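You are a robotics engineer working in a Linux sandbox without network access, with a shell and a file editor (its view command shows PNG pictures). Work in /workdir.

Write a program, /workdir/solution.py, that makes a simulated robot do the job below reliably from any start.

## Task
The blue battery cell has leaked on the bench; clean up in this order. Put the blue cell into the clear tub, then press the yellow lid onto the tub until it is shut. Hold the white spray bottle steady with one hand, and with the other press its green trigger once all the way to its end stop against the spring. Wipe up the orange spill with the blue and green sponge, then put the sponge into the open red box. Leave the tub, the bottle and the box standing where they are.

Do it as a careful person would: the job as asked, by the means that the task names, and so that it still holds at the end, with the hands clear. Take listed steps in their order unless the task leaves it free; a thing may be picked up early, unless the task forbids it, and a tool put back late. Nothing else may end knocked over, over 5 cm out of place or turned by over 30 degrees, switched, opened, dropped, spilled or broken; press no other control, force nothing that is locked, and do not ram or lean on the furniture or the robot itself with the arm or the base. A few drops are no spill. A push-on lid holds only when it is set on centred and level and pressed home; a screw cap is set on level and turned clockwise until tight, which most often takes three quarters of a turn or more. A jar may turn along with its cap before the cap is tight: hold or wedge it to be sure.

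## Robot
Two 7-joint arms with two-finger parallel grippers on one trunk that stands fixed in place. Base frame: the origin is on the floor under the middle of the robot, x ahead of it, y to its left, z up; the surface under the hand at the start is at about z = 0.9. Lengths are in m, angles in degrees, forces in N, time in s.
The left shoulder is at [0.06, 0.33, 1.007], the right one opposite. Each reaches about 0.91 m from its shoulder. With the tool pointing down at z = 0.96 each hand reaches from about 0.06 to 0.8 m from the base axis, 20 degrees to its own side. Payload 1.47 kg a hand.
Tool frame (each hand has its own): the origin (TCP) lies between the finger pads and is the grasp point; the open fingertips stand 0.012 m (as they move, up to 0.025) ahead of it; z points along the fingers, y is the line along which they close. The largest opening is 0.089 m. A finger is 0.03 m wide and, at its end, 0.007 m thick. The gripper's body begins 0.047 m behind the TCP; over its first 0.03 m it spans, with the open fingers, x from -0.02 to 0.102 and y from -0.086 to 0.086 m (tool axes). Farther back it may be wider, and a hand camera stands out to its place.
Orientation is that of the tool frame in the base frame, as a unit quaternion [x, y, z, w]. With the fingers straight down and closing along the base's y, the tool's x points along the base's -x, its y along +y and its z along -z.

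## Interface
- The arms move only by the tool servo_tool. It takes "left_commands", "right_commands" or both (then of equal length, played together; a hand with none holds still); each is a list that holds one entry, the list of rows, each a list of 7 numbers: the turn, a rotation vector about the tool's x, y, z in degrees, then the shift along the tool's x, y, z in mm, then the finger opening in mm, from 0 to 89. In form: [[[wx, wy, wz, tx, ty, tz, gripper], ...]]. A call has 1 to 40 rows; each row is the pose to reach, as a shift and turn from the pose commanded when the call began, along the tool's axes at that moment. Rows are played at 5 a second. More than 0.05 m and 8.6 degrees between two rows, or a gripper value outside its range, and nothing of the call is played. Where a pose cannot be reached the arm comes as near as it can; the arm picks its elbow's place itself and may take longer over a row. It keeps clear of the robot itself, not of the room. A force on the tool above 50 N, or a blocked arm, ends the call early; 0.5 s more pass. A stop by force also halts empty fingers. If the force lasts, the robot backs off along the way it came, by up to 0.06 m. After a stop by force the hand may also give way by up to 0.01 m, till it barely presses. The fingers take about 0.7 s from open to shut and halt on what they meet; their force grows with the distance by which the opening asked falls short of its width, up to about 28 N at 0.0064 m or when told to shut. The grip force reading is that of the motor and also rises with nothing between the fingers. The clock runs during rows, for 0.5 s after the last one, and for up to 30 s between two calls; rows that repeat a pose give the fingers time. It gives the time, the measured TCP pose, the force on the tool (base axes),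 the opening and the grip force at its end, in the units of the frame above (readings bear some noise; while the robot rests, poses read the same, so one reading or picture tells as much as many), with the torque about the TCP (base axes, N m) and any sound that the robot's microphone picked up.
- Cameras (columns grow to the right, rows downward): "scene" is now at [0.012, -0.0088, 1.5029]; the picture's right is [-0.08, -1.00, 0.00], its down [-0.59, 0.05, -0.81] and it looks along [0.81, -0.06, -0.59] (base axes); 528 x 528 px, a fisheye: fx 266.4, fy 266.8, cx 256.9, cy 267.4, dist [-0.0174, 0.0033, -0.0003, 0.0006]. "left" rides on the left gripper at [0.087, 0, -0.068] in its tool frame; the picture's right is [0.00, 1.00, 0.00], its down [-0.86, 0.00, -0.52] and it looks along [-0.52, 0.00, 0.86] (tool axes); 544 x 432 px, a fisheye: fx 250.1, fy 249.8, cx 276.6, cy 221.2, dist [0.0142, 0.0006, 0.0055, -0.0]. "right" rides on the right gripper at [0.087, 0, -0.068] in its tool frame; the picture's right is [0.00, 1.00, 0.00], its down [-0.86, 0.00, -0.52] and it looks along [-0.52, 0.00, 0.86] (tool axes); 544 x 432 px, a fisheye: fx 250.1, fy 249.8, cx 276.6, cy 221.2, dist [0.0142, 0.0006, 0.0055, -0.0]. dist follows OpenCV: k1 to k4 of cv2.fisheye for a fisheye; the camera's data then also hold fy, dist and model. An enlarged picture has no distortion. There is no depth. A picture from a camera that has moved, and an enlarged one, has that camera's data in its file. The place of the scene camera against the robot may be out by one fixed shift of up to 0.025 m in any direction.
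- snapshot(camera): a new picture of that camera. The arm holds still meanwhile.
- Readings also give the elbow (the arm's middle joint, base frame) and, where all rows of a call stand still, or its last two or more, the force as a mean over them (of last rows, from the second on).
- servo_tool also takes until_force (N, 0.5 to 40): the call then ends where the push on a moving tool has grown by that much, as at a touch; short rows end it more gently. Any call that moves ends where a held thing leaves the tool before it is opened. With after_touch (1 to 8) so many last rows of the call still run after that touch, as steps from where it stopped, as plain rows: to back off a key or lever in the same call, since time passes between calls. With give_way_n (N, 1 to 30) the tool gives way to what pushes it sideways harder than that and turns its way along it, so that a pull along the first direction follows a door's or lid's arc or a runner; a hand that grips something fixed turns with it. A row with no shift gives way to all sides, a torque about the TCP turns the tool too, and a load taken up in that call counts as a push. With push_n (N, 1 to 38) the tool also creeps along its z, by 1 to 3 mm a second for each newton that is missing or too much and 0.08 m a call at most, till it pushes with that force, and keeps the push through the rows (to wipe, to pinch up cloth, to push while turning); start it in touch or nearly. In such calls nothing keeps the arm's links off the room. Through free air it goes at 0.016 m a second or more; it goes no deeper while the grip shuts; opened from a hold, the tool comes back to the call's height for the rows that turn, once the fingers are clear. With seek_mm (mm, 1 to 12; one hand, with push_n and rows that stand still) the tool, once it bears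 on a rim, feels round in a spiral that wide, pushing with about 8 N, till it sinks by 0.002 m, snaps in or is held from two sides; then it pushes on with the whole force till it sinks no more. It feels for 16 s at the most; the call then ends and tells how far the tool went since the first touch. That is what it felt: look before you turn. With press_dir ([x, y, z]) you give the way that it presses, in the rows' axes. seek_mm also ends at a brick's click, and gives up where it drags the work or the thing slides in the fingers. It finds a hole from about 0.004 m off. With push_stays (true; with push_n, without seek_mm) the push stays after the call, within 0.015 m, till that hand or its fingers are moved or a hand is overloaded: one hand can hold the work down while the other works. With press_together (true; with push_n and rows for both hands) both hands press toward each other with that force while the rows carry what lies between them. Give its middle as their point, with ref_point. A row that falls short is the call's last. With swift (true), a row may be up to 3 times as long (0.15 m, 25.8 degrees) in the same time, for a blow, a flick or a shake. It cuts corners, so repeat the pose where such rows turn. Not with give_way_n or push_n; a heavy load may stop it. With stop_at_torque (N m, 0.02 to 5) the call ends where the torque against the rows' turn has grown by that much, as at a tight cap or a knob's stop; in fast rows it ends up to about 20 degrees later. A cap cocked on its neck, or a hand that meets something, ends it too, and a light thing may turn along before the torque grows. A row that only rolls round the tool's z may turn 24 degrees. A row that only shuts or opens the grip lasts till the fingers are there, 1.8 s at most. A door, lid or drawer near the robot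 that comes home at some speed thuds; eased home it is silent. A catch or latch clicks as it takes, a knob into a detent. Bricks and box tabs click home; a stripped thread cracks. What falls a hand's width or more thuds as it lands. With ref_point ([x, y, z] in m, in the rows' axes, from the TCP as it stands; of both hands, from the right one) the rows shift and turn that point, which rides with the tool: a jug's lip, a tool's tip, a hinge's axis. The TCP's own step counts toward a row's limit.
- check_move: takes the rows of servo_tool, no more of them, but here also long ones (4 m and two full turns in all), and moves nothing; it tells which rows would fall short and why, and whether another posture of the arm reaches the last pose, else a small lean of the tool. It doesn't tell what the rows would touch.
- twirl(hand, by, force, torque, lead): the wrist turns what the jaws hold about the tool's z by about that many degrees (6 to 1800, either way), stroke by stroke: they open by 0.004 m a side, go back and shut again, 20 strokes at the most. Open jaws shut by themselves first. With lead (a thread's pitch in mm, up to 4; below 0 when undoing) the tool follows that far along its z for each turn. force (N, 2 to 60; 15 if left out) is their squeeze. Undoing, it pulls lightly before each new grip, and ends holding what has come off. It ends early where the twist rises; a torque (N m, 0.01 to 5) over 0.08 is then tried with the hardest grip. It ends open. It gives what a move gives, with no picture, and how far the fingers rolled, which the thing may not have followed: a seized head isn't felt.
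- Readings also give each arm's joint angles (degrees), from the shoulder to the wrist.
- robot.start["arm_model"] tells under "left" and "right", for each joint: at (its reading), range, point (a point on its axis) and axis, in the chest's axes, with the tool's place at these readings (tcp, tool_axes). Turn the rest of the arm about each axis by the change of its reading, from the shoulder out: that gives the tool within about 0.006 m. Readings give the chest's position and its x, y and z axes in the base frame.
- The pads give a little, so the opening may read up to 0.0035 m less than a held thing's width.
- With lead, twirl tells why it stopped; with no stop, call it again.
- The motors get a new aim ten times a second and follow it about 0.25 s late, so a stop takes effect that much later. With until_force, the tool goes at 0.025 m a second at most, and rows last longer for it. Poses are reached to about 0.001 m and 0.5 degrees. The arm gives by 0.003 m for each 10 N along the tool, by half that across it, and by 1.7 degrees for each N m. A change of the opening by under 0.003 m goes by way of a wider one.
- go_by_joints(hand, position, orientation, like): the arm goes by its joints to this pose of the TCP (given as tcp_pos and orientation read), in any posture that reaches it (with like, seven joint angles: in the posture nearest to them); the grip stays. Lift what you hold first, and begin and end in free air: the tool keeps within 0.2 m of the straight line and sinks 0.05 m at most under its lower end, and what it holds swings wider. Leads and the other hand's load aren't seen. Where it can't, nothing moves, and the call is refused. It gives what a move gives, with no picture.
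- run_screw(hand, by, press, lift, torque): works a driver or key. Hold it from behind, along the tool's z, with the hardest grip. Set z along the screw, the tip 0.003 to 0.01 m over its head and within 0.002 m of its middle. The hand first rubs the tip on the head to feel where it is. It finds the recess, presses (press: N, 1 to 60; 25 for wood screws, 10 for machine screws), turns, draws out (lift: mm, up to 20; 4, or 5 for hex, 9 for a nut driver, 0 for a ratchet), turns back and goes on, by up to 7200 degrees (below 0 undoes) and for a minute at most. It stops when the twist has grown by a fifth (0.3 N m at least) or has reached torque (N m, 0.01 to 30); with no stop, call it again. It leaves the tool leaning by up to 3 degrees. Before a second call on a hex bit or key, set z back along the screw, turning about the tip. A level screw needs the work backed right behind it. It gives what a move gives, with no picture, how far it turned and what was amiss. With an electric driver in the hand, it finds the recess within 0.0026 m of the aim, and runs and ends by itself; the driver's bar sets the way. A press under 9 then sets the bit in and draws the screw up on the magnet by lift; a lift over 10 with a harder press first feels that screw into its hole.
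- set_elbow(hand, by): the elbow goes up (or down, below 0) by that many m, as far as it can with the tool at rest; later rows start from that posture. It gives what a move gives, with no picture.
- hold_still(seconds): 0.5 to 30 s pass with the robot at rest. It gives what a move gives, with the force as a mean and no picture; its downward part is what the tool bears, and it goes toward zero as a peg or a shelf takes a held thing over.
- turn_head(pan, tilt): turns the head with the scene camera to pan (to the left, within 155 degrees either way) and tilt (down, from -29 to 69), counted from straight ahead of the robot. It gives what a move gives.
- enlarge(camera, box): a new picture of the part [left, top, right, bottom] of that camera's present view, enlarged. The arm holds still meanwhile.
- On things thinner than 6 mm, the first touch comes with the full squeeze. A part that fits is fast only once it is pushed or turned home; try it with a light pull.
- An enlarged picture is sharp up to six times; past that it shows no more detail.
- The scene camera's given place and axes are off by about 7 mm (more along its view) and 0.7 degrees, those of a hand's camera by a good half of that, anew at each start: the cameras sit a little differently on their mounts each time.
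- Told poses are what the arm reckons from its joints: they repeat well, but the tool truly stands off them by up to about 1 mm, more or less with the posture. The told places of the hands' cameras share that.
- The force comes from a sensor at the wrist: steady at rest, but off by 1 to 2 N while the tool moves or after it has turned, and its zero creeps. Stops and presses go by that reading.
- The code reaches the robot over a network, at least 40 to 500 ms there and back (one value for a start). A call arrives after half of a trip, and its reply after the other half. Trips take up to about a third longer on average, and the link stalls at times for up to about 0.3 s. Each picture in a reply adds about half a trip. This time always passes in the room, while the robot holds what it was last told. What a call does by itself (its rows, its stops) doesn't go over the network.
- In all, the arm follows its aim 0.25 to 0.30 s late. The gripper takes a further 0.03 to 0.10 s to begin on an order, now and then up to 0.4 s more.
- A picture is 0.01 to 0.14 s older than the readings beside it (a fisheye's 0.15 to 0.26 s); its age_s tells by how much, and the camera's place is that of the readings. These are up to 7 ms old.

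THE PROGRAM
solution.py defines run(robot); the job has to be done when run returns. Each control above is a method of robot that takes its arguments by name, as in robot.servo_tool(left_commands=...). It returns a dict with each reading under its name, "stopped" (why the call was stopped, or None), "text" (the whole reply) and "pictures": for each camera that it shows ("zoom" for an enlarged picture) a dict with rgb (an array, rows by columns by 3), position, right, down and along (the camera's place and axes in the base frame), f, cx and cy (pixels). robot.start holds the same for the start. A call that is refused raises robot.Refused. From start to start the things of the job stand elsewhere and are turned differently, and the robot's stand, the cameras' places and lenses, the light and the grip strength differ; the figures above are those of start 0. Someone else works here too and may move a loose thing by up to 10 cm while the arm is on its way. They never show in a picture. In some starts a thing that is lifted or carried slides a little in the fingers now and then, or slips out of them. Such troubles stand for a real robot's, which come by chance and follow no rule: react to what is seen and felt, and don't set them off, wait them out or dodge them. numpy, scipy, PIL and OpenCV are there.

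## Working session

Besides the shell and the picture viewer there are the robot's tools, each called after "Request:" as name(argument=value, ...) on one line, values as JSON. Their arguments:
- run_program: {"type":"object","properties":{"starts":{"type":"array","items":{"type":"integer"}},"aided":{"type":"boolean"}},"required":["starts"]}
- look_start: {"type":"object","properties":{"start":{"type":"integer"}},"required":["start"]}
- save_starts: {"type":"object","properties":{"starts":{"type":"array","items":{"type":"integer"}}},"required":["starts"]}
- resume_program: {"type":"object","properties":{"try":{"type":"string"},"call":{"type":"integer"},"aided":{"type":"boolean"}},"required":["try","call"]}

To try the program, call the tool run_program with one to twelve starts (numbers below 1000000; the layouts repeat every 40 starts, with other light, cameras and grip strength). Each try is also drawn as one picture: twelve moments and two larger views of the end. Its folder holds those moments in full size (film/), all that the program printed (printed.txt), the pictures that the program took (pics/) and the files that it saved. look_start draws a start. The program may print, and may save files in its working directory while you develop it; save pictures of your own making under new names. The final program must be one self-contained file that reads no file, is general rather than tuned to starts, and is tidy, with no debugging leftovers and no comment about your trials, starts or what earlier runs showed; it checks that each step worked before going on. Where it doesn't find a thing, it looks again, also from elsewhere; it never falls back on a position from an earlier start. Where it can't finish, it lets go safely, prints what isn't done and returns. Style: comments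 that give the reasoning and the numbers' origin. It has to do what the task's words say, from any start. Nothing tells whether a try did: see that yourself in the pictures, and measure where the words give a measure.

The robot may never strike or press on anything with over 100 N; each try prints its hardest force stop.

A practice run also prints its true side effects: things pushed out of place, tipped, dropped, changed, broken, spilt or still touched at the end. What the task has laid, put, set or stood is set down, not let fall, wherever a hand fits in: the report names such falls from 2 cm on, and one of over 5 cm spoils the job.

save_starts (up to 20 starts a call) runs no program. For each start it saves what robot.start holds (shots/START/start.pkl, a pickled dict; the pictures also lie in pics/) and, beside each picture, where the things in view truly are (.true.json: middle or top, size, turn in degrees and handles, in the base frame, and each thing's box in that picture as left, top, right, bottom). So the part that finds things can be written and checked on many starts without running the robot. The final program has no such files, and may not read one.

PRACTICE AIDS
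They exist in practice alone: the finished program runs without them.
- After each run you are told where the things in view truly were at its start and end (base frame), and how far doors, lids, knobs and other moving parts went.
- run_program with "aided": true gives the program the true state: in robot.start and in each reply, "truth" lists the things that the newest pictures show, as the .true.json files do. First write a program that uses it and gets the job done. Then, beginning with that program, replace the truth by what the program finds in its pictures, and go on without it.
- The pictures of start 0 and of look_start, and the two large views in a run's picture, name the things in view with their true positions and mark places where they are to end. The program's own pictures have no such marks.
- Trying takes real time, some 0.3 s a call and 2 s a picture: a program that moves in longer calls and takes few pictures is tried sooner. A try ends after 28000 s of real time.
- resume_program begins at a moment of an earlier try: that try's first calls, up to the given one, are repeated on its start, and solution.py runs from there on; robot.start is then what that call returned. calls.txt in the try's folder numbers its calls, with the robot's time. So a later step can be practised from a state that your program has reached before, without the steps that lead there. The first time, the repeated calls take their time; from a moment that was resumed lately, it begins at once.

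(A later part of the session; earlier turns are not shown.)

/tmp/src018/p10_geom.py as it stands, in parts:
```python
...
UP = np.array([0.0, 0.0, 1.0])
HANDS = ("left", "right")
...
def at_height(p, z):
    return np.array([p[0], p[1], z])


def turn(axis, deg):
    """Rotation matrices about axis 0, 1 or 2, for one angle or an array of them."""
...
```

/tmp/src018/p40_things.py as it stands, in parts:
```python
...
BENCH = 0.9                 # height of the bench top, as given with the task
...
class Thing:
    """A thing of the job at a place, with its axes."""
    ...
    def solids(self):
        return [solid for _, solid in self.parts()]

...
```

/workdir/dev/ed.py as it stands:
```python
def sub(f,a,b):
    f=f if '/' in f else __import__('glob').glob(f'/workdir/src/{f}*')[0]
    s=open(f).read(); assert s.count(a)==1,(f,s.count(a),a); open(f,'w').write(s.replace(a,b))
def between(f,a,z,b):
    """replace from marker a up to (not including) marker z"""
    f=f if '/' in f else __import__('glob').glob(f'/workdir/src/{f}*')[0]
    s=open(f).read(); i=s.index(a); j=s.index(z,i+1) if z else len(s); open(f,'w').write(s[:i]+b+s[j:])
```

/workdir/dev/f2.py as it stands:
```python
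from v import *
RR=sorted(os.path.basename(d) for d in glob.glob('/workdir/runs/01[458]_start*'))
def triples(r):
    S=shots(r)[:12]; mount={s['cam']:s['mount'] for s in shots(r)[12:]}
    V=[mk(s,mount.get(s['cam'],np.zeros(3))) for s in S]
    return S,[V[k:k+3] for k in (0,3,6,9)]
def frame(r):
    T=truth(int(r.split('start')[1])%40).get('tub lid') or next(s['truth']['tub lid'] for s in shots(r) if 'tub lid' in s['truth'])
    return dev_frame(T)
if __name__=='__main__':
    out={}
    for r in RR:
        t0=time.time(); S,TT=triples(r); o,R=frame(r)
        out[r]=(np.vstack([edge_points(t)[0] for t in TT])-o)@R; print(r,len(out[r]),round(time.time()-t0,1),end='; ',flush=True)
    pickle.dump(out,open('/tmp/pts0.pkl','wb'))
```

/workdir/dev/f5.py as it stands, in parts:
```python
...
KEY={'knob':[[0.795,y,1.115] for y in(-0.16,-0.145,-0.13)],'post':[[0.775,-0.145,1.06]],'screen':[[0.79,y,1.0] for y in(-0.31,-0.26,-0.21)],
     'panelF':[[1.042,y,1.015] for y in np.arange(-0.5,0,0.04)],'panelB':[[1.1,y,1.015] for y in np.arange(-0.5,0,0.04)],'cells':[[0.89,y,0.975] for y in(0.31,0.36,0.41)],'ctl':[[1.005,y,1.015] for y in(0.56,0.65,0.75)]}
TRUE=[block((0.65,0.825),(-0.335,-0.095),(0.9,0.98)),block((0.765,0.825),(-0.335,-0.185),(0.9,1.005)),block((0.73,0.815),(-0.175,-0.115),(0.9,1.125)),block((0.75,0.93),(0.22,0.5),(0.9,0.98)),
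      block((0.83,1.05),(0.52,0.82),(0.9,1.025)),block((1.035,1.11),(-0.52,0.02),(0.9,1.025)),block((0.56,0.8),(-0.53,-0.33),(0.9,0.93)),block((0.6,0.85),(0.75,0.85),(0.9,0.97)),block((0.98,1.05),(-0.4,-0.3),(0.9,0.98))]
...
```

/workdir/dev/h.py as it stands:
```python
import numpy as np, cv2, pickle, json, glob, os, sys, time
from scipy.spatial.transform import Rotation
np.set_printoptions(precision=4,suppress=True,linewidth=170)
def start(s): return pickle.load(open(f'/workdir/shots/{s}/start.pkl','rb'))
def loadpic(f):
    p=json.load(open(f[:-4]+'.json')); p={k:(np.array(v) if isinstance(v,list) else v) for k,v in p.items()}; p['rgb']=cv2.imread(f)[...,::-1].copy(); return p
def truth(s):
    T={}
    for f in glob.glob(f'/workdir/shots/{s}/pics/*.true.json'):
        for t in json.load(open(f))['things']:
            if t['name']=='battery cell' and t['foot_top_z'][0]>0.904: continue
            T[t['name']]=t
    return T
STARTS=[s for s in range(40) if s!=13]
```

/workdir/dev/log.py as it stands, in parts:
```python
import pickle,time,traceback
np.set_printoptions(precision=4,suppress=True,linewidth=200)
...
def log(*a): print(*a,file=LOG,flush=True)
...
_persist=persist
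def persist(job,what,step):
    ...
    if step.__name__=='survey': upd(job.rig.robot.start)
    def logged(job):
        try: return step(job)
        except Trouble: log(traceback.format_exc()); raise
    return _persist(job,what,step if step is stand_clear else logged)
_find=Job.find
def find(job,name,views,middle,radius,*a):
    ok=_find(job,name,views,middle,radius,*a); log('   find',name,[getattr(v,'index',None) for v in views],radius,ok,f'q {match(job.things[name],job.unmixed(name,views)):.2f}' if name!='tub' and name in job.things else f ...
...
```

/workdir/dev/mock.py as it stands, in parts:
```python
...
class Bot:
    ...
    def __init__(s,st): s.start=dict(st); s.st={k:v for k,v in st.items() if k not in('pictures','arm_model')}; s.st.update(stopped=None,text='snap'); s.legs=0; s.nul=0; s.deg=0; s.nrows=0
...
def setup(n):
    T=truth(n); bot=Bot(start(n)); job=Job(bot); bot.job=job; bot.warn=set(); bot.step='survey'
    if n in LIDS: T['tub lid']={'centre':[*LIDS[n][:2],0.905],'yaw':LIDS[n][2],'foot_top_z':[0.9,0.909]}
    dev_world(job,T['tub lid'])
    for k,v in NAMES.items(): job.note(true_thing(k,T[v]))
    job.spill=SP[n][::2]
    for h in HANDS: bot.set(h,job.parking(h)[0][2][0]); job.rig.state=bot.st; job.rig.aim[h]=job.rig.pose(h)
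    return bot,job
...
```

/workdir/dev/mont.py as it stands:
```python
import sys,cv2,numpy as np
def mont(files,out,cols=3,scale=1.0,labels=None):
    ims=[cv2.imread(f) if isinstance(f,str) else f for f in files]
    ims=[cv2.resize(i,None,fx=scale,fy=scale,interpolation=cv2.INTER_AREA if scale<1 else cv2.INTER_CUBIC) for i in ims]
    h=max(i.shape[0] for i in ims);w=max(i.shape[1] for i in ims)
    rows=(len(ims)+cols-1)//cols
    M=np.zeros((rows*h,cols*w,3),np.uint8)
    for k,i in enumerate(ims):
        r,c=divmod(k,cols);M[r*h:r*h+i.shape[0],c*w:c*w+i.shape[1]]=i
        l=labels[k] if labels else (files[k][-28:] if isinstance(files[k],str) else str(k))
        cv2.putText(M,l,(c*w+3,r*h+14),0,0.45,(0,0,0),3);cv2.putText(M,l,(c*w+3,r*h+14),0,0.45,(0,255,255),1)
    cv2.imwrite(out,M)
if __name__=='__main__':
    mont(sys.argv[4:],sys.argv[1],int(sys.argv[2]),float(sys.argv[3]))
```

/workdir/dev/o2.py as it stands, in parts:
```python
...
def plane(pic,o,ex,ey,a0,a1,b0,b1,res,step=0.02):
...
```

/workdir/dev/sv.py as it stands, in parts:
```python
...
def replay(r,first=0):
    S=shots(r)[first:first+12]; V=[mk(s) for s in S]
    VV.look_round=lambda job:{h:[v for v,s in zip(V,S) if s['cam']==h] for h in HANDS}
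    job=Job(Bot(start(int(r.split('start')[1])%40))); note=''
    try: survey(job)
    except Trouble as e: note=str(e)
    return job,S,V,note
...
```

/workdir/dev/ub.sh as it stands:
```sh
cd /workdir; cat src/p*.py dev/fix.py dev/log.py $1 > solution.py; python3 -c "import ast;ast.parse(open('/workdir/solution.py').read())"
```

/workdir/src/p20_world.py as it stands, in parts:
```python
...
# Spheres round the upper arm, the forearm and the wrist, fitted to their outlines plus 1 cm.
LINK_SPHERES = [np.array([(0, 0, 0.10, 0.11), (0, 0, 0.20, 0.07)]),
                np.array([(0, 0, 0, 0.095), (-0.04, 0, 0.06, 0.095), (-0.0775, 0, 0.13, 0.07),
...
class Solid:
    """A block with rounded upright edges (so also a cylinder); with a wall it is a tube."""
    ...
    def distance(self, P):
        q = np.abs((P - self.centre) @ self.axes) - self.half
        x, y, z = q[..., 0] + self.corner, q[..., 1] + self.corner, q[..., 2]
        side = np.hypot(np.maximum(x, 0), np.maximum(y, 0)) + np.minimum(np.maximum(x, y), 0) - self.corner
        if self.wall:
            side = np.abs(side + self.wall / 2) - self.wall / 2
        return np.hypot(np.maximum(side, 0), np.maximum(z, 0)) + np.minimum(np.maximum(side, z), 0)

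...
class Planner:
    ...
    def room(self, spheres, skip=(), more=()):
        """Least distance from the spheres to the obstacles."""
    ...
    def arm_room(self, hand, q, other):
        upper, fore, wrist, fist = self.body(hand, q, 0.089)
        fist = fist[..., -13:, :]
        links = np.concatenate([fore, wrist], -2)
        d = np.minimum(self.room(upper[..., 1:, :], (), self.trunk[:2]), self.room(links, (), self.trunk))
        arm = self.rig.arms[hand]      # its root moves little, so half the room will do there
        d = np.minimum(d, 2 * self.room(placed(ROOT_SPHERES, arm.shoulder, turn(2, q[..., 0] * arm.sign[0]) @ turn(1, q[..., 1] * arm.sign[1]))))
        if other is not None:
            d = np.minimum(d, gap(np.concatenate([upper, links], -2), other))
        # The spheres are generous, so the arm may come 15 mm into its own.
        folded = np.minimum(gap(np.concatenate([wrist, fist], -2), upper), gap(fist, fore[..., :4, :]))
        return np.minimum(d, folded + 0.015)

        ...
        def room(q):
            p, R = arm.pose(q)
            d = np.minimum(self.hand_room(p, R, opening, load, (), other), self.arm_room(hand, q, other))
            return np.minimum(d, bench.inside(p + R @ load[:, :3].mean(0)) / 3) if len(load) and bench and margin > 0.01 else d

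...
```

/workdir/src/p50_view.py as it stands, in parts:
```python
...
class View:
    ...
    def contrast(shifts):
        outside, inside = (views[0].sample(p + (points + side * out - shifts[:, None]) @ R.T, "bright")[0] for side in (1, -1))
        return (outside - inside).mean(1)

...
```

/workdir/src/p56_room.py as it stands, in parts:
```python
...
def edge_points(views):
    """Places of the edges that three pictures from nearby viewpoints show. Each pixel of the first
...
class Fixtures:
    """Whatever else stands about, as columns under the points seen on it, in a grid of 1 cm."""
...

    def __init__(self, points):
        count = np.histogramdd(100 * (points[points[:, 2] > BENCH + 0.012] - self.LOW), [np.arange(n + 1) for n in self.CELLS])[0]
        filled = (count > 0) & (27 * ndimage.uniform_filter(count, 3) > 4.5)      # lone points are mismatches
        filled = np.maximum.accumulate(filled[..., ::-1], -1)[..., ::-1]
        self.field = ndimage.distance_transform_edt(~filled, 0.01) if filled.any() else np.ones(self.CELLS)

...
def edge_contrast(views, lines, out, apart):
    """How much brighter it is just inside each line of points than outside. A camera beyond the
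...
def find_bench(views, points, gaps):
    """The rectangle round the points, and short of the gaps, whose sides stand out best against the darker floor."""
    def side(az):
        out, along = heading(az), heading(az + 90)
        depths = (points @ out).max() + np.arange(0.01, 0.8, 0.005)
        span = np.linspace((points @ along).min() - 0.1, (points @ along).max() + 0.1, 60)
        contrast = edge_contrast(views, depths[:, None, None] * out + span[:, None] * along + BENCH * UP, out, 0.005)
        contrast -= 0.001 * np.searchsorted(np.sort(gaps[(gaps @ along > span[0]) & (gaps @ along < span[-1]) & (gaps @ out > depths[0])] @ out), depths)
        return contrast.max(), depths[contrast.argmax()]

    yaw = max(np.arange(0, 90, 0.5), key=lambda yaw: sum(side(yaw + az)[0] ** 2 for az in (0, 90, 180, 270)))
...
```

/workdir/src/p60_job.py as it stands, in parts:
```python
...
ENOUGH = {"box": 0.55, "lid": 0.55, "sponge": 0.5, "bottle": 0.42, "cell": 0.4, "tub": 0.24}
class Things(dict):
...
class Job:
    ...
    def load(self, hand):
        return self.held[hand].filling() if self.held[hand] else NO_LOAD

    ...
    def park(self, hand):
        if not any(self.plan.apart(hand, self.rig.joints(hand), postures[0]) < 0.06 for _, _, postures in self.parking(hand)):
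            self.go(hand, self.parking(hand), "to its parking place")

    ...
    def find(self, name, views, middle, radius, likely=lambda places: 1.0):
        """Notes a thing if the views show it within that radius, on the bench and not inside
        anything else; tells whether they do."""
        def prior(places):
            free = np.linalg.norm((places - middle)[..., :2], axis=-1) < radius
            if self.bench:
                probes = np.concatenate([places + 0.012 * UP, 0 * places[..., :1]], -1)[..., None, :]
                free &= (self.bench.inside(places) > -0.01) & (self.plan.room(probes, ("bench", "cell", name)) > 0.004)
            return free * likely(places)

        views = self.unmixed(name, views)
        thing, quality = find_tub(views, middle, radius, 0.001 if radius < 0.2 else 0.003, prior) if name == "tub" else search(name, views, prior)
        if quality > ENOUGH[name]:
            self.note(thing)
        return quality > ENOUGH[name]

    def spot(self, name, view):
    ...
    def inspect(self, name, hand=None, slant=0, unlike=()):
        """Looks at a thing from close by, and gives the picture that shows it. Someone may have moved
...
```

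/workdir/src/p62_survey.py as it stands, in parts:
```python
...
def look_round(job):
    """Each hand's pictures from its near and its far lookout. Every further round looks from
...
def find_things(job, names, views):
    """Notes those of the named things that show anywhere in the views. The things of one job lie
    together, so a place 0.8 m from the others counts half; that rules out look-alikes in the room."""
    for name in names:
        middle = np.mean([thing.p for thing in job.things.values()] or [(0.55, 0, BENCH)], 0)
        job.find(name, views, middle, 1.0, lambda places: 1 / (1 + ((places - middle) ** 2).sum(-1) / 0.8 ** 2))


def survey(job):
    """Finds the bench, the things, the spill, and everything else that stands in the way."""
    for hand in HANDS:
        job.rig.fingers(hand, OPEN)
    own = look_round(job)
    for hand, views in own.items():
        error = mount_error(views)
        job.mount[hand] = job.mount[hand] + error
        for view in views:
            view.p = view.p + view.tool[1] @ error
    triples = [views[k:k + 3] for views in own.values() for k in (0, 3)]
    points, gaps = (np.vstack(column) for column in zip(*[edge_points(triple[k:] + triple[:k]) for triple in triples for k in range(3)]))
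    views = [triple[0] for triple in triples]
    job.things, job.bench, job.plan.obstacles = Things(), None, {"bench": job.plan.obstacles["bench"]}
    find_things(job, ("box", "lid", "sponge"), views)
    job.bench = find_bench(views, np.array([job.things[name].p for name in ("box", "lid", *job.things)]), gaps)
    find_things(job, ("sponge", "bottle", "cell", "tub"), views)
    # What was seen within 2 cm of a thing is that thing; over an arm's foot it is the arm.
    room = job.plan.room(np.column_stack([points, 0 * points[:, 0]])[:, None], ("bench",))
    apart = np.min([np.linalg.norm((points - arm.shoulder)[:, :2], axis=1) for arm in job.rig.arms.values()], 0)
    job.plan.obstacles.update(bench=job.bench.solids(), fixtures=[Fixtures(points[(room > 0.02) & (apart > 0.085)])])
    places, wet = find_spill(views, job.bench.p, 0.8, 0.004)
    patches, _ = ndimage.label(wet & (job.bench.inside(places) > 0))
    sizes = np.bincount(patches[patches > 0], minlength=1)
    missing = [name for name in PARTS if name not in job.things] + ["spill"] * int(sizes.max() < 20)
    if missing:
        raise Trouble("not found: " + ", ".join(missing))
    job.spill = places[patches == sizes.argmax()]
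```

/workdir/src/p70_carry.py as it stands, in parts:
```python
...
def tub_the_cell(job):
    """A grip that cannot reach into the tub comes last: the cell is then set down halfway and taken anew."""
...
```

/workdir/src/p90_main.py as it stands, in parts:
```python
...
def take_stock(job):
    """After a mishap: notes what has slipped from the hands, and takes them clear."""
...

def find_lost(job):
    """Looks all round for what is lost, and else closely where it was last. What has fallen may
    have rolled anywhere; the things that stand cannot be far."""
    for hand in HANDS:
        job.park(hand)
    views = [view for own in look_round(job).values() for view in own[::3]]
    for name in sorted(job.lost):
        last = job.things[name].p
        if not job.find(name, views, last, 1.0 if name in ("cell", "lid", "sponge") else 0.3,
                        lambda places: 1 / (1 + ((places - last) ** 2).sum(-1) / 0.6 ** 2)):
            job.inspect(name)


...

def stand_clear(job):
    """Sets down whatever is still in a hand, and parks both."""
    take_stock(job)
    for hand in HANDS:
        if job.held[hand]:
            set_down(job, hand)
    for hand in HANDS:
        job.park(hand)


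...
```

```bash
cd /workdir/dev; export OMP_NUM_THREADS=1 OPENBLAS_NUM_THREADS=1; cat > b3.py <<'E'
from mock import *
import mock
_p=pick
def pk(job,name,h,grip):
    _p(job,name,h,grip); held=job.held[h]; job.rig.robot.info.append(f'{h[0]} lean{np.degrees(np.arcsin(abs(held.R[2,2]))):.0f} off{1000*abs(held.R[:,2]@(held.p-0.012*UP)):.0f}')
mock.pick=pk
for n in [int(a) for a in sys.argv[1:]]:
    t=time.time(); bot,job=setup(n); bot.info=[]; bot.step='tub_the_cell'; c=job.things['cell']
    job.note(Thing('cell',at_height(c.p,0.909),turn(2,n*47.0)@turn(1,90)))
    try: mock.tub_the_cell(job)
    except Trouble as e: bot.info.append(str(e))
    c=job.things['cell']; print(n,'tub',job.things['tub'].p[:2].round(2),*bot.info,'mid %.0f tilt %.0f'%(1000*(c.p[2]-.9),np.degrees(np.arccos(abs(c.R[2,2])-1e-9))),f'{time.time()-t:.0f}s',flush=True)
E
cat > b4.py <<'E'
from sv import *
from f5 import TRUE,KEY,frame
for r in sys.argv[1:]:
    job,S,V,note=replay(r); o,R=frame(r); b=job.bench
    cs=np.array([(x,y,0) for x in(-1,1) for y in(-1,1)])*(*b.half,0)@b.R.T+b.p; q=(cs-o)@R
    F=job.plan.obstacles['fixtures'][0]; cover={k:F.distance(o+np.array(v)@R.T).max() for k,v in KEY.items()}
    filled=F.field<1e-6; ij=np.argwhere(filled.any(-1)); top=np.column_stack([F.LOW[:2]+0.01*(ij+0.5),F.LOW[2]+0.01*(filled.sum(-1)[tuple(ij.T)]-0.5)])
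    t=(top-o)@R; on=(t[:,0]>-0.2)&(t[:,0]<1.15)&(t[:,1]>-0.55)&(t[:,1]<0.82); bad=t[on&(np.min([s.distance(t) for s in TRUE],0)>0.02)&(t[:,2]>0.94)]
    print(r,'x',np.sort(q[:,0]).round(3),'y',np.sort(q[:,1]).round(2),note,*[f'{k} {100*v:.0f}' for k,v in cover.items()],'false',len(bad),bad[::max(1,len(bad)//2)][:2].round(2).tolist(),'sh %.2f'%min(F.distance(a.shoulder[None])[0] for a in job.rig.arms.values()),flush=True)
E
(python3 b3.py 31 0 1 2 3 4 5 6 7 8 9 10 21 28 35 17 25 > /tmp/a.txt 2>&1 & python3 b4.py 018_start{0,21,6,7,8,31,28,35,20,29,10,37} 015_start{1,3,5,17} > /tmp/b.txt 2>&1; wait; cat /tmp/a.txt /tmp/b.txt)
```

```text
31 tub [0.76 0.3 ] l lean0 off18 mid 11 tilt 75 4s
0 tub [ 0.67 -0.3 ] r lean35 off0 mid 11 tilt 75 5s
1 tub [0.61 0.26] l lean0 off0 mid 13 tilt 90 6s
2 tub [0.57 0.3 ] l lean0 off0 mid 13 tilt 90 6s
3 tub [0.72 0.32] l lean20 off0 mid 11 tilt 75 4s
4 tub [0.72 0.22] l lean0 off18 mid 11 tilt 75 4s
5 tub [0.65 0.46] l lean0 off18 mid 11 tilt 75 5s
6 tub [ 0.74 -0.2 ] r lean0 off18 mid 11 tilt 75 4s
7 tub [0.25 0.87] l lean0 off0 mid 13 tilt 90 5s
8 tub [0.61 0.46] l lean0 off0 mid 13 tilt 90 5s
9 tub [0.66 0.38] l lean0 off18 mid 11 tilt 75 4s
10 tub [0.5  0.12] l lean0 off18 mid 11 tilt 75 7s
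21 tub [ 0.82 -0.43] r lean50 off18 mid 37 tilt 0 2s
28 tub [0.58 0.34] l lean0 off0 mid 13 tilt 90 5s
35 tub [0.67 0.29] l lean0 off0 mid 13 tilt 90 3s
17 tub [0.66 0.22] l lean0 off0 mid 13 tilt 90 5s
25 tub [0.56 0.08] l lean0 off0 mid 13 tilt 90 7s
018_start0 x [0.294 0.306 1.094 1.106] y [-0.54 -0.54  0.85  0.86]  knob 2 post 0 screen 1 panelF 2 panelB 1 cells 1 ctl 4 false 0 [] sh 0.14
018_start21 x [0.294 0.306 1.099 1.111] y [-0.54 -0.54  0.86  0.86]  knob 1 post 0 screen 1 panelF 6 panelB 3 cells 1 ctl 6 false 0 [] sh 0.09
018_start6 x [0.302 0.302 1.099 1.099] y [-0.54 -0.54  0.86  0.86]  knob 1 post 0 screen 1 panelF 1 panelB 2 cells 2 ctl 16 false 31 [[0.21, -0.11, 1.01], [0.2, -0.07, 1.04]] sh 0.09
018_start7 x [0.296 0.296 1.094 1.094] y [-0.54 -0.54  0.87  0.87]  knob 1 post 1 screen 1 panelF 10 panelB 12 cells 2 ctl 6 false 10 [[0.7, 0.45, 0.96], [0.13, -0.2, 1.25]] sh 0.34
018_start8 x [0.3   0.3   1.097 1.097] y [-0.54 -0.54  0.86  0.86]  knob 0 post 0 screen 1 panelF 15 panelB 17 cells 2 ctl 16 false 0 [] sh 0.39
018_start31 x [0.287 0.312 1.082 1.106] y [-0.55 -0.54  0.85  0.86]  knob 0 post 0 screen 1 panelF 7 panelB 9 cells 2 ctl 0 false 1 [[1.01, -0.03, 0.94]] sh 0.61
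018_start28 x [0.3   0.3   1.102 1.102] y [-0.54 -0.54  0.86  0.86]  knob 1 post 0 screen 1 panelF 2 panelB 0 cells 0 ctl 0 false 0 [] sh 0.43
018_start35 x [0.3   0.3   0.755 0.755] y [-0.54 -0.54  0.86  0.86]  knob 0 post 0 screen 1 panelF 7 panelB 8 cells 2 ctl 15 false 13 [[0.48, -0.36, 1.12], [0.7, 0.29, 0.94]] sh 0.47
018_start20 x [0.301 0.301 1.102 1.102] y [-0.54 -0.54  0.87  0.87] not found: bottle knob 1 post 0 screen 2 panelF 2 panelB 2 cells 0 ctl 3 false 42 [[0.45, -0.28, 0.98], [0.49, -0.24, 1.0]] sh 0.34
018_start29 x [0.292 0.304 1.371 1.383] y [-0.55 -0.54  0.85  0.86]  knob 0 post 0 screen 1 panelF 5 panelB 6 cells 0 ctl 0 false 0 [] sh 0.50
018_start10 x [0.295 0.307 1.099 1.111] y [-0.54 -0.54  0.85  0.86]  knob 0 post 0 screen 1 panelF 1 panelB 0 cells 1 ctl 0 false 17 [[0.9, 0.15, 0.94], [1.13, -0.09, 1.0]] sh 0.29
018_start37 x [0.285 0.31  1.088 1.112] y [-0.55 -0.54  0.85  0.86]  knob 0 post 0 screen 1 panelF 3 panelB 6 cells 0 ctl 5 false 0 [] sh 0.52
015_start1 x [0.302 0.302 1.103 1.103] y [-0.54 -0.54  0.86  0.86]  knob 0 post 0 screen 1 panelF 7 panelB 7 cells 2 ctl 0 false 17 [[0.62, 0.27, 0.96], [1.02, -0.4, 1.06]] sh 0.50
015_start3 x [0.3   0.3   1.098 1.098] y [-0.54 -0.54  0.86  0.86]  knob 0 post 0 screen 1 panelF 1 panelB 1 cells 1 ctl 3 false 2 [[0.8, 0.56, 0.94], [0.8, 0.57, 0.94]] sh 0.46
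015_start5 x [0.294 0.306 1.093 1.105] y [-0.54 -0.54  0.84  0.85]  knob 0 post 0 screen 1 panelF 6 panelB 6 cells 0 ctl 0 false 1 [[1.04, -0.21, 1.04]] sh 0.51
015_start17 x [0.294 0.306 1.094 1.107] y [-0.54 -0.54  0.86  0.86]  knob 0 post 0 screen 1 panelF 2 panelB 1 cells 0 ctl 0 false 0 [] sh 0.33
```

```bash
cd /workdir/dev; export OMP_NUM_THREADS=1 OPENBLAS_NUM_THREADS=1; cat v.py; cat ../runs/018_start20/printed.txt | head -5; grep -n "find bottle" ../runs/018_start20/log.txt | head -3; cat > /tmp/e3.py <<'E'
import sys; sys.path.insert(0,'/workdir/dev')
from ed import *
sub('p20','LINK_SPHERES = [np.array([(0, 0, 0.10, 0.11), (0, 0, 0.20, 0.07)]),','LINK_SPHERES = [np.array([(0, 0, 0, 0.115), (0, 0, 0.10, 0.11), (0, 0, 0.20, 0.07)]),')
sub('p20','upper[..., 1:, :]','upper[..., 2:, :]')
E
python3 /tmp/e3.py; cat > b5.py <<'E'
from sv import *
from f5 import frame
import v as VV
G={}
_fb=VV.find_bench
def fb(views,points,gaps): G.update(views=views,points=points,gaps=gaps); return _fb(views,points,gaps)
VV.find_bench=fb
for r in sys.argv[1:]:
    job,S,V,note=replay(r); o,R=frame(r); q=(G['gaps']-o)@R
    on=(q[:,0]>0.32)&(q[:,0]<1.08)&(q[:,1]>-0.52)&(q[:,1]<0.84)
    print(r,len(q),'false',on.sum(),'beyond far',((q[:,0]>1.1)&(q[:,0]<1.5)&(q[:,1]>-0.3)&(q[:,1]<0.6)).sum(),q[on][::max(1,on.sum()//6)][:,:2].round(2).tolist())
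    pickle.dump((G['views'],G['points'],G['gaps'],o,R),open(f'/tmp/fb_{r}.pkl','wb')) if 0 else 0
    out=R[:,0]; along=R[:,1]; P=G['points']; depths=(P@out).max()+np.arange(0.01,0.8,0.005); span=np.linspace((P@along).min()-0.1,(P@along).max()+0.1,60)
    c=edge_contrast(G['views'],depths[:,None,None]*out+span[:,None]*along+BENCH*UP,out,0.005); g=G['gaps']
    n=np.searchsorted(np.sort(g[(g@along>span[0])&(g@along<span[-1])&(g@out>depths[0])]@out),depths)
    print('   ',[(round(depths[i]-o@out,2),round(float(c[i]),2),int(n[i])) for i in np.argsort(-c)[:40] if c[i]==c[max(0,i-4):i+5].max()][:5])
E
sed -i 's/round(depths\[i\]-o@out,2)/round(float(depths[i]-o@out),2)/' b5.py; (python3 b5.py 018_start{35,29,6} > /tmp/a.txt 2>&1 & python3 b5.py 018_start{20,31,7} > /tmp/b.txt 2>&1; wait; cat /tmp/a.txt /tmp/b.txt)
```

```text
from d import *
for f in sorted(glob.glob('/workdir/src/p*.py')):
    if 'p9' not in f: exec(compile(open(f).read(),f,'exec'))
exec(open('/workdir/dev/fix.py').read())
from mont import mont
_st=start(1); ARMS={h:Arm(_st['arm_model'][h],np.array(_st['chest position'])) for h in HANDS}
def tpose(s,h): return np.array(s['state'][h+'_tcp_pos']),Rotation.from_quat(s['state'][h+'_orientation']).as_matrix()
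def mk(s,mount=np.zeros(3),load=True):
    sp=[]
    for h in HANDS:
        p,R=tpose(s,h); sp.append(placed(sight_spheres(s['state'][h+'_grip_width']),p,R))
        if h in s['held'] and load: n,a,B=s['held'][h]; sp.append(placed(placed(FILLING[n]+(0,0,0,0.008),a,B),p,R))
        sp+=[placed(x,*f) for x,f in zip(LINK_SPHERES,ARMS[h].frames(s['state'][h+'_joint angles']))][:2 if h==s['cam'] else 3]
    pic=loadpic(s['file']); v=View(pic,tpose(s,s['cam']),mount).without(*sp); v.rgb=pic['rgb']; return v
def overlay(v):
    im=np.dstack([np.clip(v.layers['grey']*130,0,255)]*3)
    for c,col in dict(red=(0,0,255),orange=(0,140,255),yellow=(0,255,255),green=(0,255,0),blue=(255,80,0)).items():
        m=v.layers[c][...,None]; im=im*(1-m)+m*np.array(col)
    f=v.layers['free'][...,None]; return (im*(0.6+0.4*f)+(1-f)*np.array([70,0,70])).clip(0,255).astype(np.uint8)
While trying to look over the bench: not found: bottle
All done.
48:   find bottle [0, 6, 3, 9] 1.0 False q 0.00
104:   find bottle [12, 18, 15, 21] 1.0 True q 0.58
018_start35 12490 false 0 beyond far 0 []
    [(0.76, 0.09, 0), (1.1, 0.07, 0), (0.79, 0.07, 0), (1.38, 0.06, 0), (1.03, 0.03, 0)]
018_start29 11281 false 0 beyond far 2 []
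    [(1.38, 0.09, 2), (1.1, 0.05, 0), (0.86, 0.04, 0), (0.78, 0.04, 0), (0.76, 0.04, 0)]
018_start6 5773 false 0 beyond far 31 []
    [(1.1, 0.17, 0), (0.82, 0.09, 0), (0.76, 0.07, 0), (1.21, 0.01, 0), (1.26, 0.01, 0)]
018_start20 11781 false 0 beyond far 159 []
    [(1.1, 0.11, 0), (1.25, 0.04, 3), (1.37, 0.02, 7), (1.16, 0.01, 1), (1.32, 0.01, 6)]
018_start31 11621 false 0 beyond far 0 []
    [(1.09, 0.1, 0), (0.76, 0.05, 0), (0.81, 0.04, 0), (0.86, 0.04, 0), (1.03, 0.02, 0)]
018_start7 12415 false 0 beyond far 0 []
    [(1.09, 0.15, 0), (0.75, 0.07, 0), (0.79, 0.04, 0), (0.84, 0.04, 0), (1.48, 0.03, 0)]
```

```bash
cd /workdir/dev; export OMP_NUM_THREADS=1 OPENBLAS_NUM_THREADS=1; cat > /tmp/e4.py <<'E'
import sys; sys.path.insert(0,'/workdir/dev')
from ed import *
sub('p56','''        return contrast.max(), depths[contrast.argmax()]
''','''        best = (contrast + 0.1 * depths).argmax()      # a row of dark things on the bench looks like an edge, too
        return contrast[best], depths[best]
''')
E
python3 /tmp/e4.py; (python3 b4.py 018_start{0,21,6,7,8,31,28,35,20,29,10,37} 013_start{0,21,6} > /tmp/a.txt 2>&1 & python3 b4.py 015_start{1,3,4,5,17,25,36} 014_start{2,7,9} 013_start{7,8,28,31,35} > /tmp/b.txt 2>&1; wait; cat /tmp/a.txt /tmp/b.txt | sed 's/knob.*false/false/')
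```

```text
018_start0 x [0.294 0.306 1.094 1.106] y [-0.54 -0.54  0.85  0.86]  false 0 [] sh 0.14
018_start21 x [0.294 0.306 1.099 1.111] y [-0.54 -0.54  0.86  0.86]  false 0 [] sh 0.11
018_start6 x [0.302 0.302 1.099 1.099] y [-0.54 -0.54  0.86  0.86]  false 12 [[0.19, -0.07, 1.06], [0.24, -0.09, 1.0]] sh 0.12
018_start7 x [0.296 0.296 1.094 1.094] y [-0.54 -0.54  0.87  0.87]  false 10 [[0.7, 0.45, 0.96], [0.13, -0.2, 1.25]] sh 0.34
018_start8 x [0.3   0.3   1.097 1.097] y [-0.54 -0.54  0.86  0.86]  false 0 [] sh 0.39
018_start31 x [0.287 0.312 1.082 1.106] y [-0.55 -0.54  0.85  0.86]  false 1 [[1.01, -0.03, 0.94]] sh 0.61
018_start28 x [0.3   0.3   1.102 1.102] y [-0.54 -0.54  0.86  0.86]  false 0 [] sh 0.43
018_start35 x [0.3  0.3  1.38 1.38] y [-0.54 -0.54  0.86  0.86]  false 13 [[0.48, -0.36, 1.12], [0.7, 0.29, 0.94]] sh 0.47
018_start20 x [0.301 0.301 1.102 1.102] y [-0.54 -0.54  0.87  0.87] not found: bottle false 42 [[0.45, -0.28, 0.98], [0.49, -0.24, 1.0]] sh 0.34
018_start29 x [0.292 0.304 1.371 1.383] y [-0.55 -0.54  0.85  0.86]  false 0 [] sh 0.50
018_start10 x [0.295 0.307 1.099 1.111] y [-0.54 -0.54  0.85  0.86]  false 17 [[0.9, 0.15, 0.94], [1.13, -0.09, 1.0]] sh 0.29
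018_start37 x [0.285 0.31  1.088 1.112] y [-0.55 -0.54  0.85  0.86]  false 0 [] sh 0.52
Traceback (most recent call last):
  File "/workdir/dev/b4.py", line 4, in <module>
    job,S,V,note=replay(r); o,R=frame(r); b=job.bench
                                ~~~~~^^^
  File "/workdir/dev/f2.py", line 8, in frame
    T=truth(int(r.split('start')[1])%40).get('tub lid') or next(s['truth']['tub lid'] for s in shots(r) if 'tub lid' in s['truth'])
                                                           ~~~~^^^^^^^^^^^^^^^^^^^^^^^^^^^^^^^^^^^^^^^^^^^^^^^^^^^^^^^^^^^^^^^^^^^^
StopIteration
015_start1 x [0.294 0.307 1.362 1.374] y [-0.55 -0.54  0.85  0.86]  false 17 [[0.62, 0.27, 0.96], [1.02, -0.4, 1.06]] sh 0.50
015_start3 x [0.3   0.3   1.263 1.263] y [-0.54 -0.54  0.86  0.86]  false 2 [[0.8, 0.56, 0.94], [0.8, 0.57, 0.94]] sh 0.46
015_start4 x [0.303 0.303 1.105 1.105] y [-0.54 -0.54  0.86  0.86]  false 3 [[0.68, 0.28, 0.96], [0.68, 0.29, 0.96]] sh 0.58
015_start5 x [0.294 0.306 1.093 1.105] y [-0.54 -0.54  0.84  0.85]  false 1 [[1.04, -0.21, 1.04]] sh 0.51
015_start17 x [0.294 0.306 1.094 1.107] y [-0.54 -0.54  0.86  0.86]  false 0 [] sh 0.33
015_start25 x [0.294 0.294 1.097 1.097] y [-0.54 -0.54  0.86  0.86]  false 36 [[0.3, -0.37, 1.0], [0.36, -0.38, 1.16]] sh 0.25
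015_start36 x [0.3 0.3 1.1 1.1] y [-0.54 -0.54  0.86  0.86]  false 3 [[1.0, 0.56, 1.04], [1.01, 0.56, 1.04]] sh 0.52
014_start2 x [0.301 0.301 1.339 1.339] y [-0.55 -0.55  0.86  0.86]  false 3 [[0.62, 0.36, 0.96], [0.64, 0.35, 0.96]] sh 0.50
014_start7 x [0.296 0.296 1.093 1.093] y [-0.54 -0.54  0.87  0.87]  false 6 [[0.13, -0.19, 1.25], [0.13, -0.3, 1.18]] sh 0.34
014_start9 x [0.298 0.298 1.098 1.098] y [-0.54 -0.54  0.86  0.86]  false 4 [[0.6, 0.4, 0.96], [0.62, 0.4, 0.94]] sh 0.30
013_start7 x [0.297 0.297 1.094 1.094] y [-0.54 -0.54  0.87  0.87]  false 1 [[1.14, -0.49, 1.0]] sh 0.38
013_start8 x [0.293 0.305 1.098 1.11 ] y [-0.54 -0.54  0.85  0.86]  false 27 [[0.45, 0.17, 0.98], [0.5, 0.38, 1.0]] sh 0.47
013_start28 x [0.3   0.3   1.338 1.338] y [-0.54 -0.54  0.86  0.86]  false 14 [[0.64, 0.38, 0.96], [1.03, -0.18, 1.04]] sh 0.48
013_start31 x [0.287 0.312 1.083 1.107] y [-0.55 -0.54  0.85  0.86]  false 3 [[0.66, 0.29, 0.98], [0.66, 0.3, 0.98]] sh 0.53
013_start35 x [0.3   0.3   1.101 1.101] y [-0.54 -0.54  0.86  0.86]  false 7 [[0.68, 0.31, 0.96], [0.7, 0.29, 0.94]] sh 0.30
```

```bash
cd /workdir/dev; export OMP_NUM_THREADS=1 OPENBLAS_NUM_THREADS=1; cat > b6.py <<'E'
# cache stereo points per run
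from sv import *
from f5 import frame
import v as VV
out={}
for r in sys.argv[2:]:
    P=[]
    _e=VV.edge_points
    def ep(views):
        x=_e(views); P.append(x[0]); return x
    VV.edge_points=ep
    job,S,V,note=replay(r); VV.edge_points=_e
    out[r]=(P,{k:(t.p,t.R) for k,t in job.things.items()},frame(r))
pickle.dump(out,open(sys.argv[1],'wb'))
E
(python3 b6.py /tmp/pa.pkl 018_start{0,21,6,7,8,31,28,35,29,10,37} 013_start{6,35} > /tmp/a.txt 2>&1 & python3 b6.py /tmp/pb.pkl 015_start{1,3,4,5,17,25,36} 014_start{2,7,9} 013_start{8,28,31} > /tmp/b.txt 2>&1; wait; cat /tmp/a.txt /tmp/b.txt)
cat > b7.py <<'E'
from f5 import *
D={**pickle.load(open('/tmp/pa.pkl','rb')),**pickle.load(open('/tmp/pb.pkl','rb'))}
def build(P,thr,sets):
    pts=np.vstack(P); bins=[np.arange(n+1) for n in Fixtures.CELLS]
    H=[np.histogramdd(100*(p[p[:,2]>BENCH+0.012]-Fixtures.LOW),bins)[0].astype(np.float32) for p in P]
    count=sum(H); filled=(count>0)&(27*ndimage.uniform_filter(count,3)>thr)
    if sets>1: filled&=sum(ndimage.maximum_filter(h,3)>0 for h in H)>=sets
    return np.maximum.accumulate(filled[...,::-1],-1)[...,::-1]
VAR=eval(sys.argv[1]); tot={v:[0,0] for v in VAR}
for r,(P,T,(o,R)) in D.items():
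    things=[Thing(k,*v) for k,v in T.items()]; solids=[Solid(s.centre,s.axes,s.half,s.corner) for t in things for s in t.solids()]
    P=[p[(np.min([s.distance(p) for s in solids],0)>0.02)&(np.min([np.linalg.norm((p-a.shoulder)[:,:2],axis=1) for a in ARMS.values()],0)>0.085)] for p in P]
    line=f'{r:12s}'
    for v in VAR:
        filled=build(P,*v); ij=np.argwhere(filled.any(-1)); top=np.column_stack([Fixtures.LOW[:2]+0.01*(ij+0.5),Fixtures.LOW[2]+0.01*(filled.sum(-1)[tuple(ij.T)]-0.5)])
        cells=Fixtures.LOW+0.01*(np.argwhere(filled)+0.5); cover=[max(np.linalg.norm(cells-k,axis=1).min() for k in o+np.array(KEY[n])@R.T) for n in('knob','post','screen','panelF','cells')]
        t=(top-o)@R; on=(t[:,0]>-0.2)&(t[:,0]<1.0)&(t[:,1]>-0.5)&(t[:,1]<0.75); bad=on&(np.min([s.distance(t) for s in TRUE],0)>0.03)&(t[:,2]>0.93)
        d=np.array([np.min([s.distance(top[bad]) for s in th.solids()],0) for th in things]) if bad.any() else np.zeros((6,0))
        line+=' | '+' '.join(f'{100*c:.0f}' for c in cover)+f' F{bad.sum()}'+''.join(f' {th.name[:3]}{(x<0.08).sum()}' for th,x in zip(things,d) if (x<0.08).any()); tot[v][0]+=bad.sum(); tot[v][1]+=sum(np.minimum(cover,0.06))
    print(line,flush=True)
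print(tot)
E
python3 b7.py "[(4.5,1),(9.5,1),(4.5,2),(7.5,3)]"
```

```text
018_start0   | 2 0 1 3 1 F0 | 2 1 1 3 1 F0 | 2 0 1 3 1 F0 | 2 1 1 5 1 F0
018_start21  | 1 0 1 7 1 F0 | 1 0 1 7 1 F0 | 1 0 1 7 1 F0 | 1 0 1 7 1 F0
018_start6   | 1 1 1 1 2 F12 cel4 | 1 1 1 1 3 F9 cel4 | 1 1 1 1 2 F11 cel4 | 1 1 1 1 2 F8 cel4
018_start7   | 1 1 1 10 3 F7 | 1 1 1 11 3 F6 | 1 1 1 10 3 F7 | 8 2 1 10 3 F0
018_start8   | 1 0 1 15 2 F2 | 1 0 1 16 3 F1 | 1 0 1 15 2 F0 | 1 0 1 15 3 F0
018_start31  | 1 0 2 8 3 F0 | 1 0 2 9 3 F0 | 1 0 2 9 3 F0 | 1 0 2 10 3 F0
018_start28  | 1 0 2 2 1 F0 | 1 0 2 5 2 F0 | 1 0 2 2 1 F0 | 1 0 2 5 2 F0
018_start35  | 1 0 2 7 2 F15 bot3 tub5 | 1 0 2 7 2 F9 bot3 tub3 | 1 0 2 7 2 F9 tub5 | 1 0 2 9 2 F5 tub5
018_start29  | 1 0 1 5 1 F0 | 1 0 1 7 1 F0 | 1 0 1 6 1 F0 | 1 0 1 7 1 F0
018_start10  | 1 0 1 1 1 F4 bot4 cel1 | 1 0 1 1 1 F1 bot1 | 1 0 1 3 1 F4 bot4 cel1 | 1 0 1 3 1 F2 bot2
018_start37  | 0 0 1 3 1 F0 | 0 0 1 6 1 F0 | 0 0 1 3 2 F0 | 0 0 1 5 2 F0
013_start6   | 1 1 1 2 1 F9 cel4 | 1 1 1 2 1 F9 cel4 | 1 1 1 2 1 F9 cel4 | 1 1 1 2 1 F9 cel4
013_start35  | 1 0 2 2 2 F8 tub7 | 1 0 2 5 2 F4 tub4 | 1 0 2 3 2 F7 tub7 | 1 0 2 5 2 F6 tub6
015_start1   | 1 0 1 7 3 F1 spo1 | 1 0 1 8 3 F0 | 1 0 1 7 3 F1 spo1 | 1 0 1 8 3 F0
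015_start3   | 1 0 1 2 2 F0 | 1 0 1 2 2 F0 | 1 0 1 2 2 F0 | 1 0 1 2 2 F0
015_start4   | 1 0 2 5 1 F0 | 1 0 2 6 2 F0 | 1 0 2 5 3 F0 | 1 0 2 5 3 F0
015_start5   | 1 0 1 6 1 F0 | 1 0 1 8 1 F0 | 1 0 1 7 1 F0 | 1 0 1 9 2 F0
015_start17  | 1 0 1 2 1 F0 | 1 0 1 3 1 F0 | 1 0 1 2 1 F0 | 1 0 1 4 1 F0
015_start25  | 1 0 1 4 2 F21 bot21 | 1 0 1 5 2 F18 bot18 | 1 0 1 5 2 F21 bot21 | 1 0 1 5 2 F19 bot19
015_start36  | 1 1 2 3 1 F0 | 1 1 2 3 1 F0 | 1 1 2 3 1 F0 | 1 1 2 6 2 F0
014_start2   | 1 0 2 1 1 F0 | 1 0 2 1 1 F0 | 1 0 2 1 1 F0 | 1 0 2 1 1 F0
014_start7   | 1 1 1 9 2 F5 | 1 1 1 11 2 F3 | 1 1 1 10 2 F4 | 8 2 1 11 2 F0
014_start9   | 1 1 1 5 1 F2 tub2 | 1 1 1 5 1 F0 | 1 1 1 5 1 F2 tub2 | 1 1 1 5 1 F1 tub1
013_start8   | 1 0 1 11 3 F27 box6 lid16 tub18 | 1 0 1 11 3 F9 box1 lid8 tub8 | 1 0 1 11 3 F20 box3 lid15 tub16 | 1 0 1 14 3 F5 lid4 tub5
013_start28  | 1 0 1 1 1 F0 | 1 0 1 4 2 F0 | 1 0 1 6 2 F0 | 1 0 1 8 3 F0
013_start31  | 1 0 1 2 1 F0 | 1 0 1 2 1 F0 | 1 0 1 2 1 F0 | 1 0 1 2 2 F0
{(4.5, 1): [np.int64(113), np.float64(1.90286998375768)], (9.5, 1): [np.int64(69), np.float64(2.1075547513349555)], (4.5, 2): [np.int64(95), np.float64(2.034063316242428)], (7.5, 3): [np.int64(55), np.float64(2.3960469703808256)]}
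```

```bash
cd /workdir/dev; export OMP_NUM_THREADS=1 OPENBLAS_NUM_THREADS=1; cat > /tmp/e5.py <<'E'
import sys; sys.path.insert(0,'/workdir/dev')
from ed import *
sub('p56','''    def __init__(self, points):
        count = np.histogramdd(100 * (points[points[:, 2] > BENCH + 0.012] - self.LOW), [np.arange(n + 1) for n in self.CELLS])[0]
        filled = (count > 0) & (27 * ndimage.uniform_filter(count, 3) > 4.5)      # lone points are mismatches
''','''    def __init__(self, points, things):
        self.points = points[points[:, 2] > BENCH + 0.012]
        for thing in things:      # what was seen in a thing of the job, or within 2 cm of it, is that thing
            for solid in thing.solids():
                self.points = self.points[Solid(solid.centre, solid.axes, solid.half, solid.corner).distance(self.points) > 0.02]
        count = np.histogramdd(100 * (self.points - self.LOW), [np.arange(n + 1) for n in self.CELLS])[0]
        filled = (count > 0) & (27 * ndimage.uniform_filter(count, 3) > 9.5)      # lone points are mismatches
''')
sub('p60','''self.plan.room(probes, ("bench", "cell", name)) > 0.004)''','''self.plan.room(probes, ("bench", "fixtures", "cell", name)) > 0.004)''')
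sub('p60','''        if quality > ENOUGH[name]:
            self.note(thing)
''','''        if quality > ENOUGH[name]:
            self.note(thing)
            self.plan.obstacles["fixtures"] = [Fixtures(old.points, [thing]) for old in self.plan.obstacles.get("fixtures", ())]
''')
sub('p62','''def survey(job):''','''def map_fixtures(job, own):
    """Notes what else stands in the way, from each hand's views. Gives the gaps in the bench's plane."""
    triples = [views[k:k + 3] for views in own.values() for k in (0, 3)]
    points, gaps = map(np.vstack, zip(*[edge_points(triple[k:] + triple[:k]) for triple in triples for k in range(3)]))
    for arm in job.rig.arms.values():      # what was seen over an arm's foot is the arm
        points = points[np.linalg.norm((points - arm.shoulder)[:, :2], axis=1) > 0.085]
    job.plan.obstacles["fixtures"] = [Fixtures(points, job.things.values())]
    return gaps


def survey(job):''')
between('p62','''    triples = [views[k:k + 3] for views in own.values() for k in (0, 3)]
    points, gaps = (np''','''    places, wet = find_spill''','''    views = [view for views in own.values() for view in views[::3]]
    job.things, job.bench, job.plan.obstacles = Things(), None, {"bench": job.plan.obstacles["bench"]}
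    find_things(job, ("box", "lid", "sponge"), views)
    job.bench = find_bench(views, np.array([job.things[name].p for name in ("box", "lid", *job.things)]), map_fixtures(job, own))
    job.plan.obstacles["bench"] = job.bench.solids()
    find_things(job, ("sponge", "bottle", "cell", "tub"), views)
''')
between('p90','def find_lost','def stand_clear','''def look_again(job):
    """Looks all round for what is lost, and else closely where it was last. What has fallen may
    have rolled anywhere; the things that stand cannot be far. With nothing lost, it may be a
    mistake in the map that bars the way, so that is made anew."""
    for hand in HANDS:
        job.park(hand)
    own = look_round(job)
    if not job.lost:
        map_fixtures(job, own)
    for name in sorted(job.lost):
        last = job.things[name].p
        if not job.find(name, [view for views in own.values() for view in views[::3]], last, 1.0 if name in ("cell", "lid", "sponge") else 0.3,
                        lambda places: 1 / (1 + ((places - last) ** 2).sum(-1) / 0.6 ** 2)):
            job.inspect(name)


def persist(job, what, step):
    """Tries a step up to ten times; every step takes up the work from where things stand."""
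    for attempt in range(10):
        try:
            if attempt:
                take_stock(job)
            if step not in (survey, stand_clear) and (job.lost or attempt % 3 == 2):
                look_again(job)
            return step(job) or True
        except Trouble as trouble:
            print(f"While trying to {what}: {trouble}")
    return False


''')
sub('/workdir/dev/log.py','''    def logged(job):
        try: return step(job)
        except Trouble: log(traceback.format_exc()); raise
    return _persist(job,what,step if step is stand_clear else logged)''','''    return _persist(job,what,step)
_print=print
def print(*a,**k):
    if 'file' not in k and 'While' in str(a[0]): log(' < '.join(f'{f.name}:{f.lineno}' for f in traceback.extract_tb(sys.exc_info()[2])[::-1]),'\\nTROUBLE',*a)
    _print(*a,**k)''')
sub('/workdir/dev/log.py','import pickle,time,traceback','import pickle,time,traceback,sys')
E
python3 /tmp/e5.py; sed -n '/^def survey/,$p' ../src/p62_survey.py; sh ub.sh; (python3 b4.py 018_start{0,21,6,20} > /tmp/a.txt 2>&1 & python3 mock.py 0 21 > /tmp/b.txt 2>&1; wait; cat /tmp/a.txt /tmp/b.txt)
```

```text
def survey(job):
    """Finds the bench, the things, the spill, and everything else that stands in the way."""
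    for hand in HANDS:
        job.rig.fingers(hand, OPEN)
    own = look_round(job)
    for hand, views in own.items():
        error = mount_error(views)
        job.mount[hand] = job.mount[hand] + error
        for view in views:
            view.p = view.p + view.tool[1] @ error
    views = [view for views in own.values() for view in views[::3]]
    job.things, job.bench, job.plan.obstacles = Things(), None, {"bench": job.plan.obstacles["bench"]}
    find_things(job, ("box", "lid", "sponge"), views)
    job.bench = find_bench(views, np.array([job.things[name].p for name in ("box", "lid", *job.things)]), map_fixtures(job, own))
    job.plan.obstacles["bench"] = job.bench.solids()
    find_things(job, ("sponge", "bottle", "cell", "tub"), views)
    places, wet = find_spill(views, job.bench.p, 0.8, 0.004)
    patches, _ = ndimage.label(wet & (job.bench.inside(places) > 0))
    sizes = np.bincount(patches[patches > 0], minlength=1)
    missing = [name for name in PARTS if name not in job.things] + ["spill"] * int(sizes.max() < 20)
    if missing:
        raise Trouble("not found: " + ", ".join(missing))
    job.spill = places[patches == sizes.argmax()]
018_start0 x [0.294 0.306 1.094 1.106] y [-0.54 -0.54  0.85  0.86]  knob 2 post 1 screen 1 panelF 2 panelB 2 cells 1 ctl 6 false 0 [] sh 0.14
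018_start21 x [0.294 0.306 1.099 1.111] y [-0.54 -0.54  0.86  0.86]  knob 1 post 0 screen 1 panelF 7 panelB 7 cells 1 ctl 6 false 0 [] sh 0.11
018_start6 x [0.302 0.302 1.099 1.099] y [-0.54 -0.54  0.86  0.86]  knob 1 post 1 screen 1 panelF 1 panelB 5 cells 2 ctl 17 false 9 [[0.27, -0.12, 1.0], [0.24, -0.09, 1.0]] sh 0.12
018_start20 x [0.301 0.301 1.102 1.102] y [-0.54 -0.54  0.87  0.87] not found: bottle knob 1 post 1 screen 2 panelF 2 panelB 3 cells 2 ctl 3 false 37 [[0.45, -0.28, 0.98], [0.49, -0.3, 1.0]] sh 0.44
0 83 dragr[ 0.7  -0.14] dragr[ 0.52 -0.02] dragr[ 0.34 -0.08] dragr[ 0.22 -0.08] pr 454 carry[ 0.76 -0.  ] carry[0.82 0.27] 513 dragl[0.7  0.13] 239 r>a30 z1.07 123 sink -6 rest 36 beyond -17 null 44 rows 1412 {'short:spray'} 93s
21 91 dragr[ 0.65 -0.13] dragr[ 0.53 -0.07] dragr[ 0.35 -0.13] dragr[ 0.17 -0.17] pr 460 carry[0.67 0.19] carry[0.73 0.19] 457 178 r>a90 z1.10 168 sink 22 rest 19 beyond -4 null 32 rows 1354  100s
```

```bash
cd /workdir
sh dev/ub.sh; wc -l solution.py; python3 -m pyflakes solution.py 2>&1 | head; grep -n "def look_again\|def map_fixtures\|ROOT_SPHERES" solution.py; ls runs | tail -3
```

```text
2418 solution.py
python3.13: No module named pyflakes
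194:ROOT_SPHERES = np.array([(0, side * y, z, 0.058) for y, z in ((0.055, 0), (0.05, 0.06), (0.025, 0.12)) for side in (1, -1)])
300:        d = np.minimum(d, 2 * self.room(placed(ROOT_SPHERES, arm.shoulder, turn(2, q[..., 0] * arm.sign[0]) @ turn(1, q[..., 1] * arm.sign[1]))))
1359:def map_fixtures(job, own):
2289:def look_again(job):
018_start6
018_start7
018_start8
```

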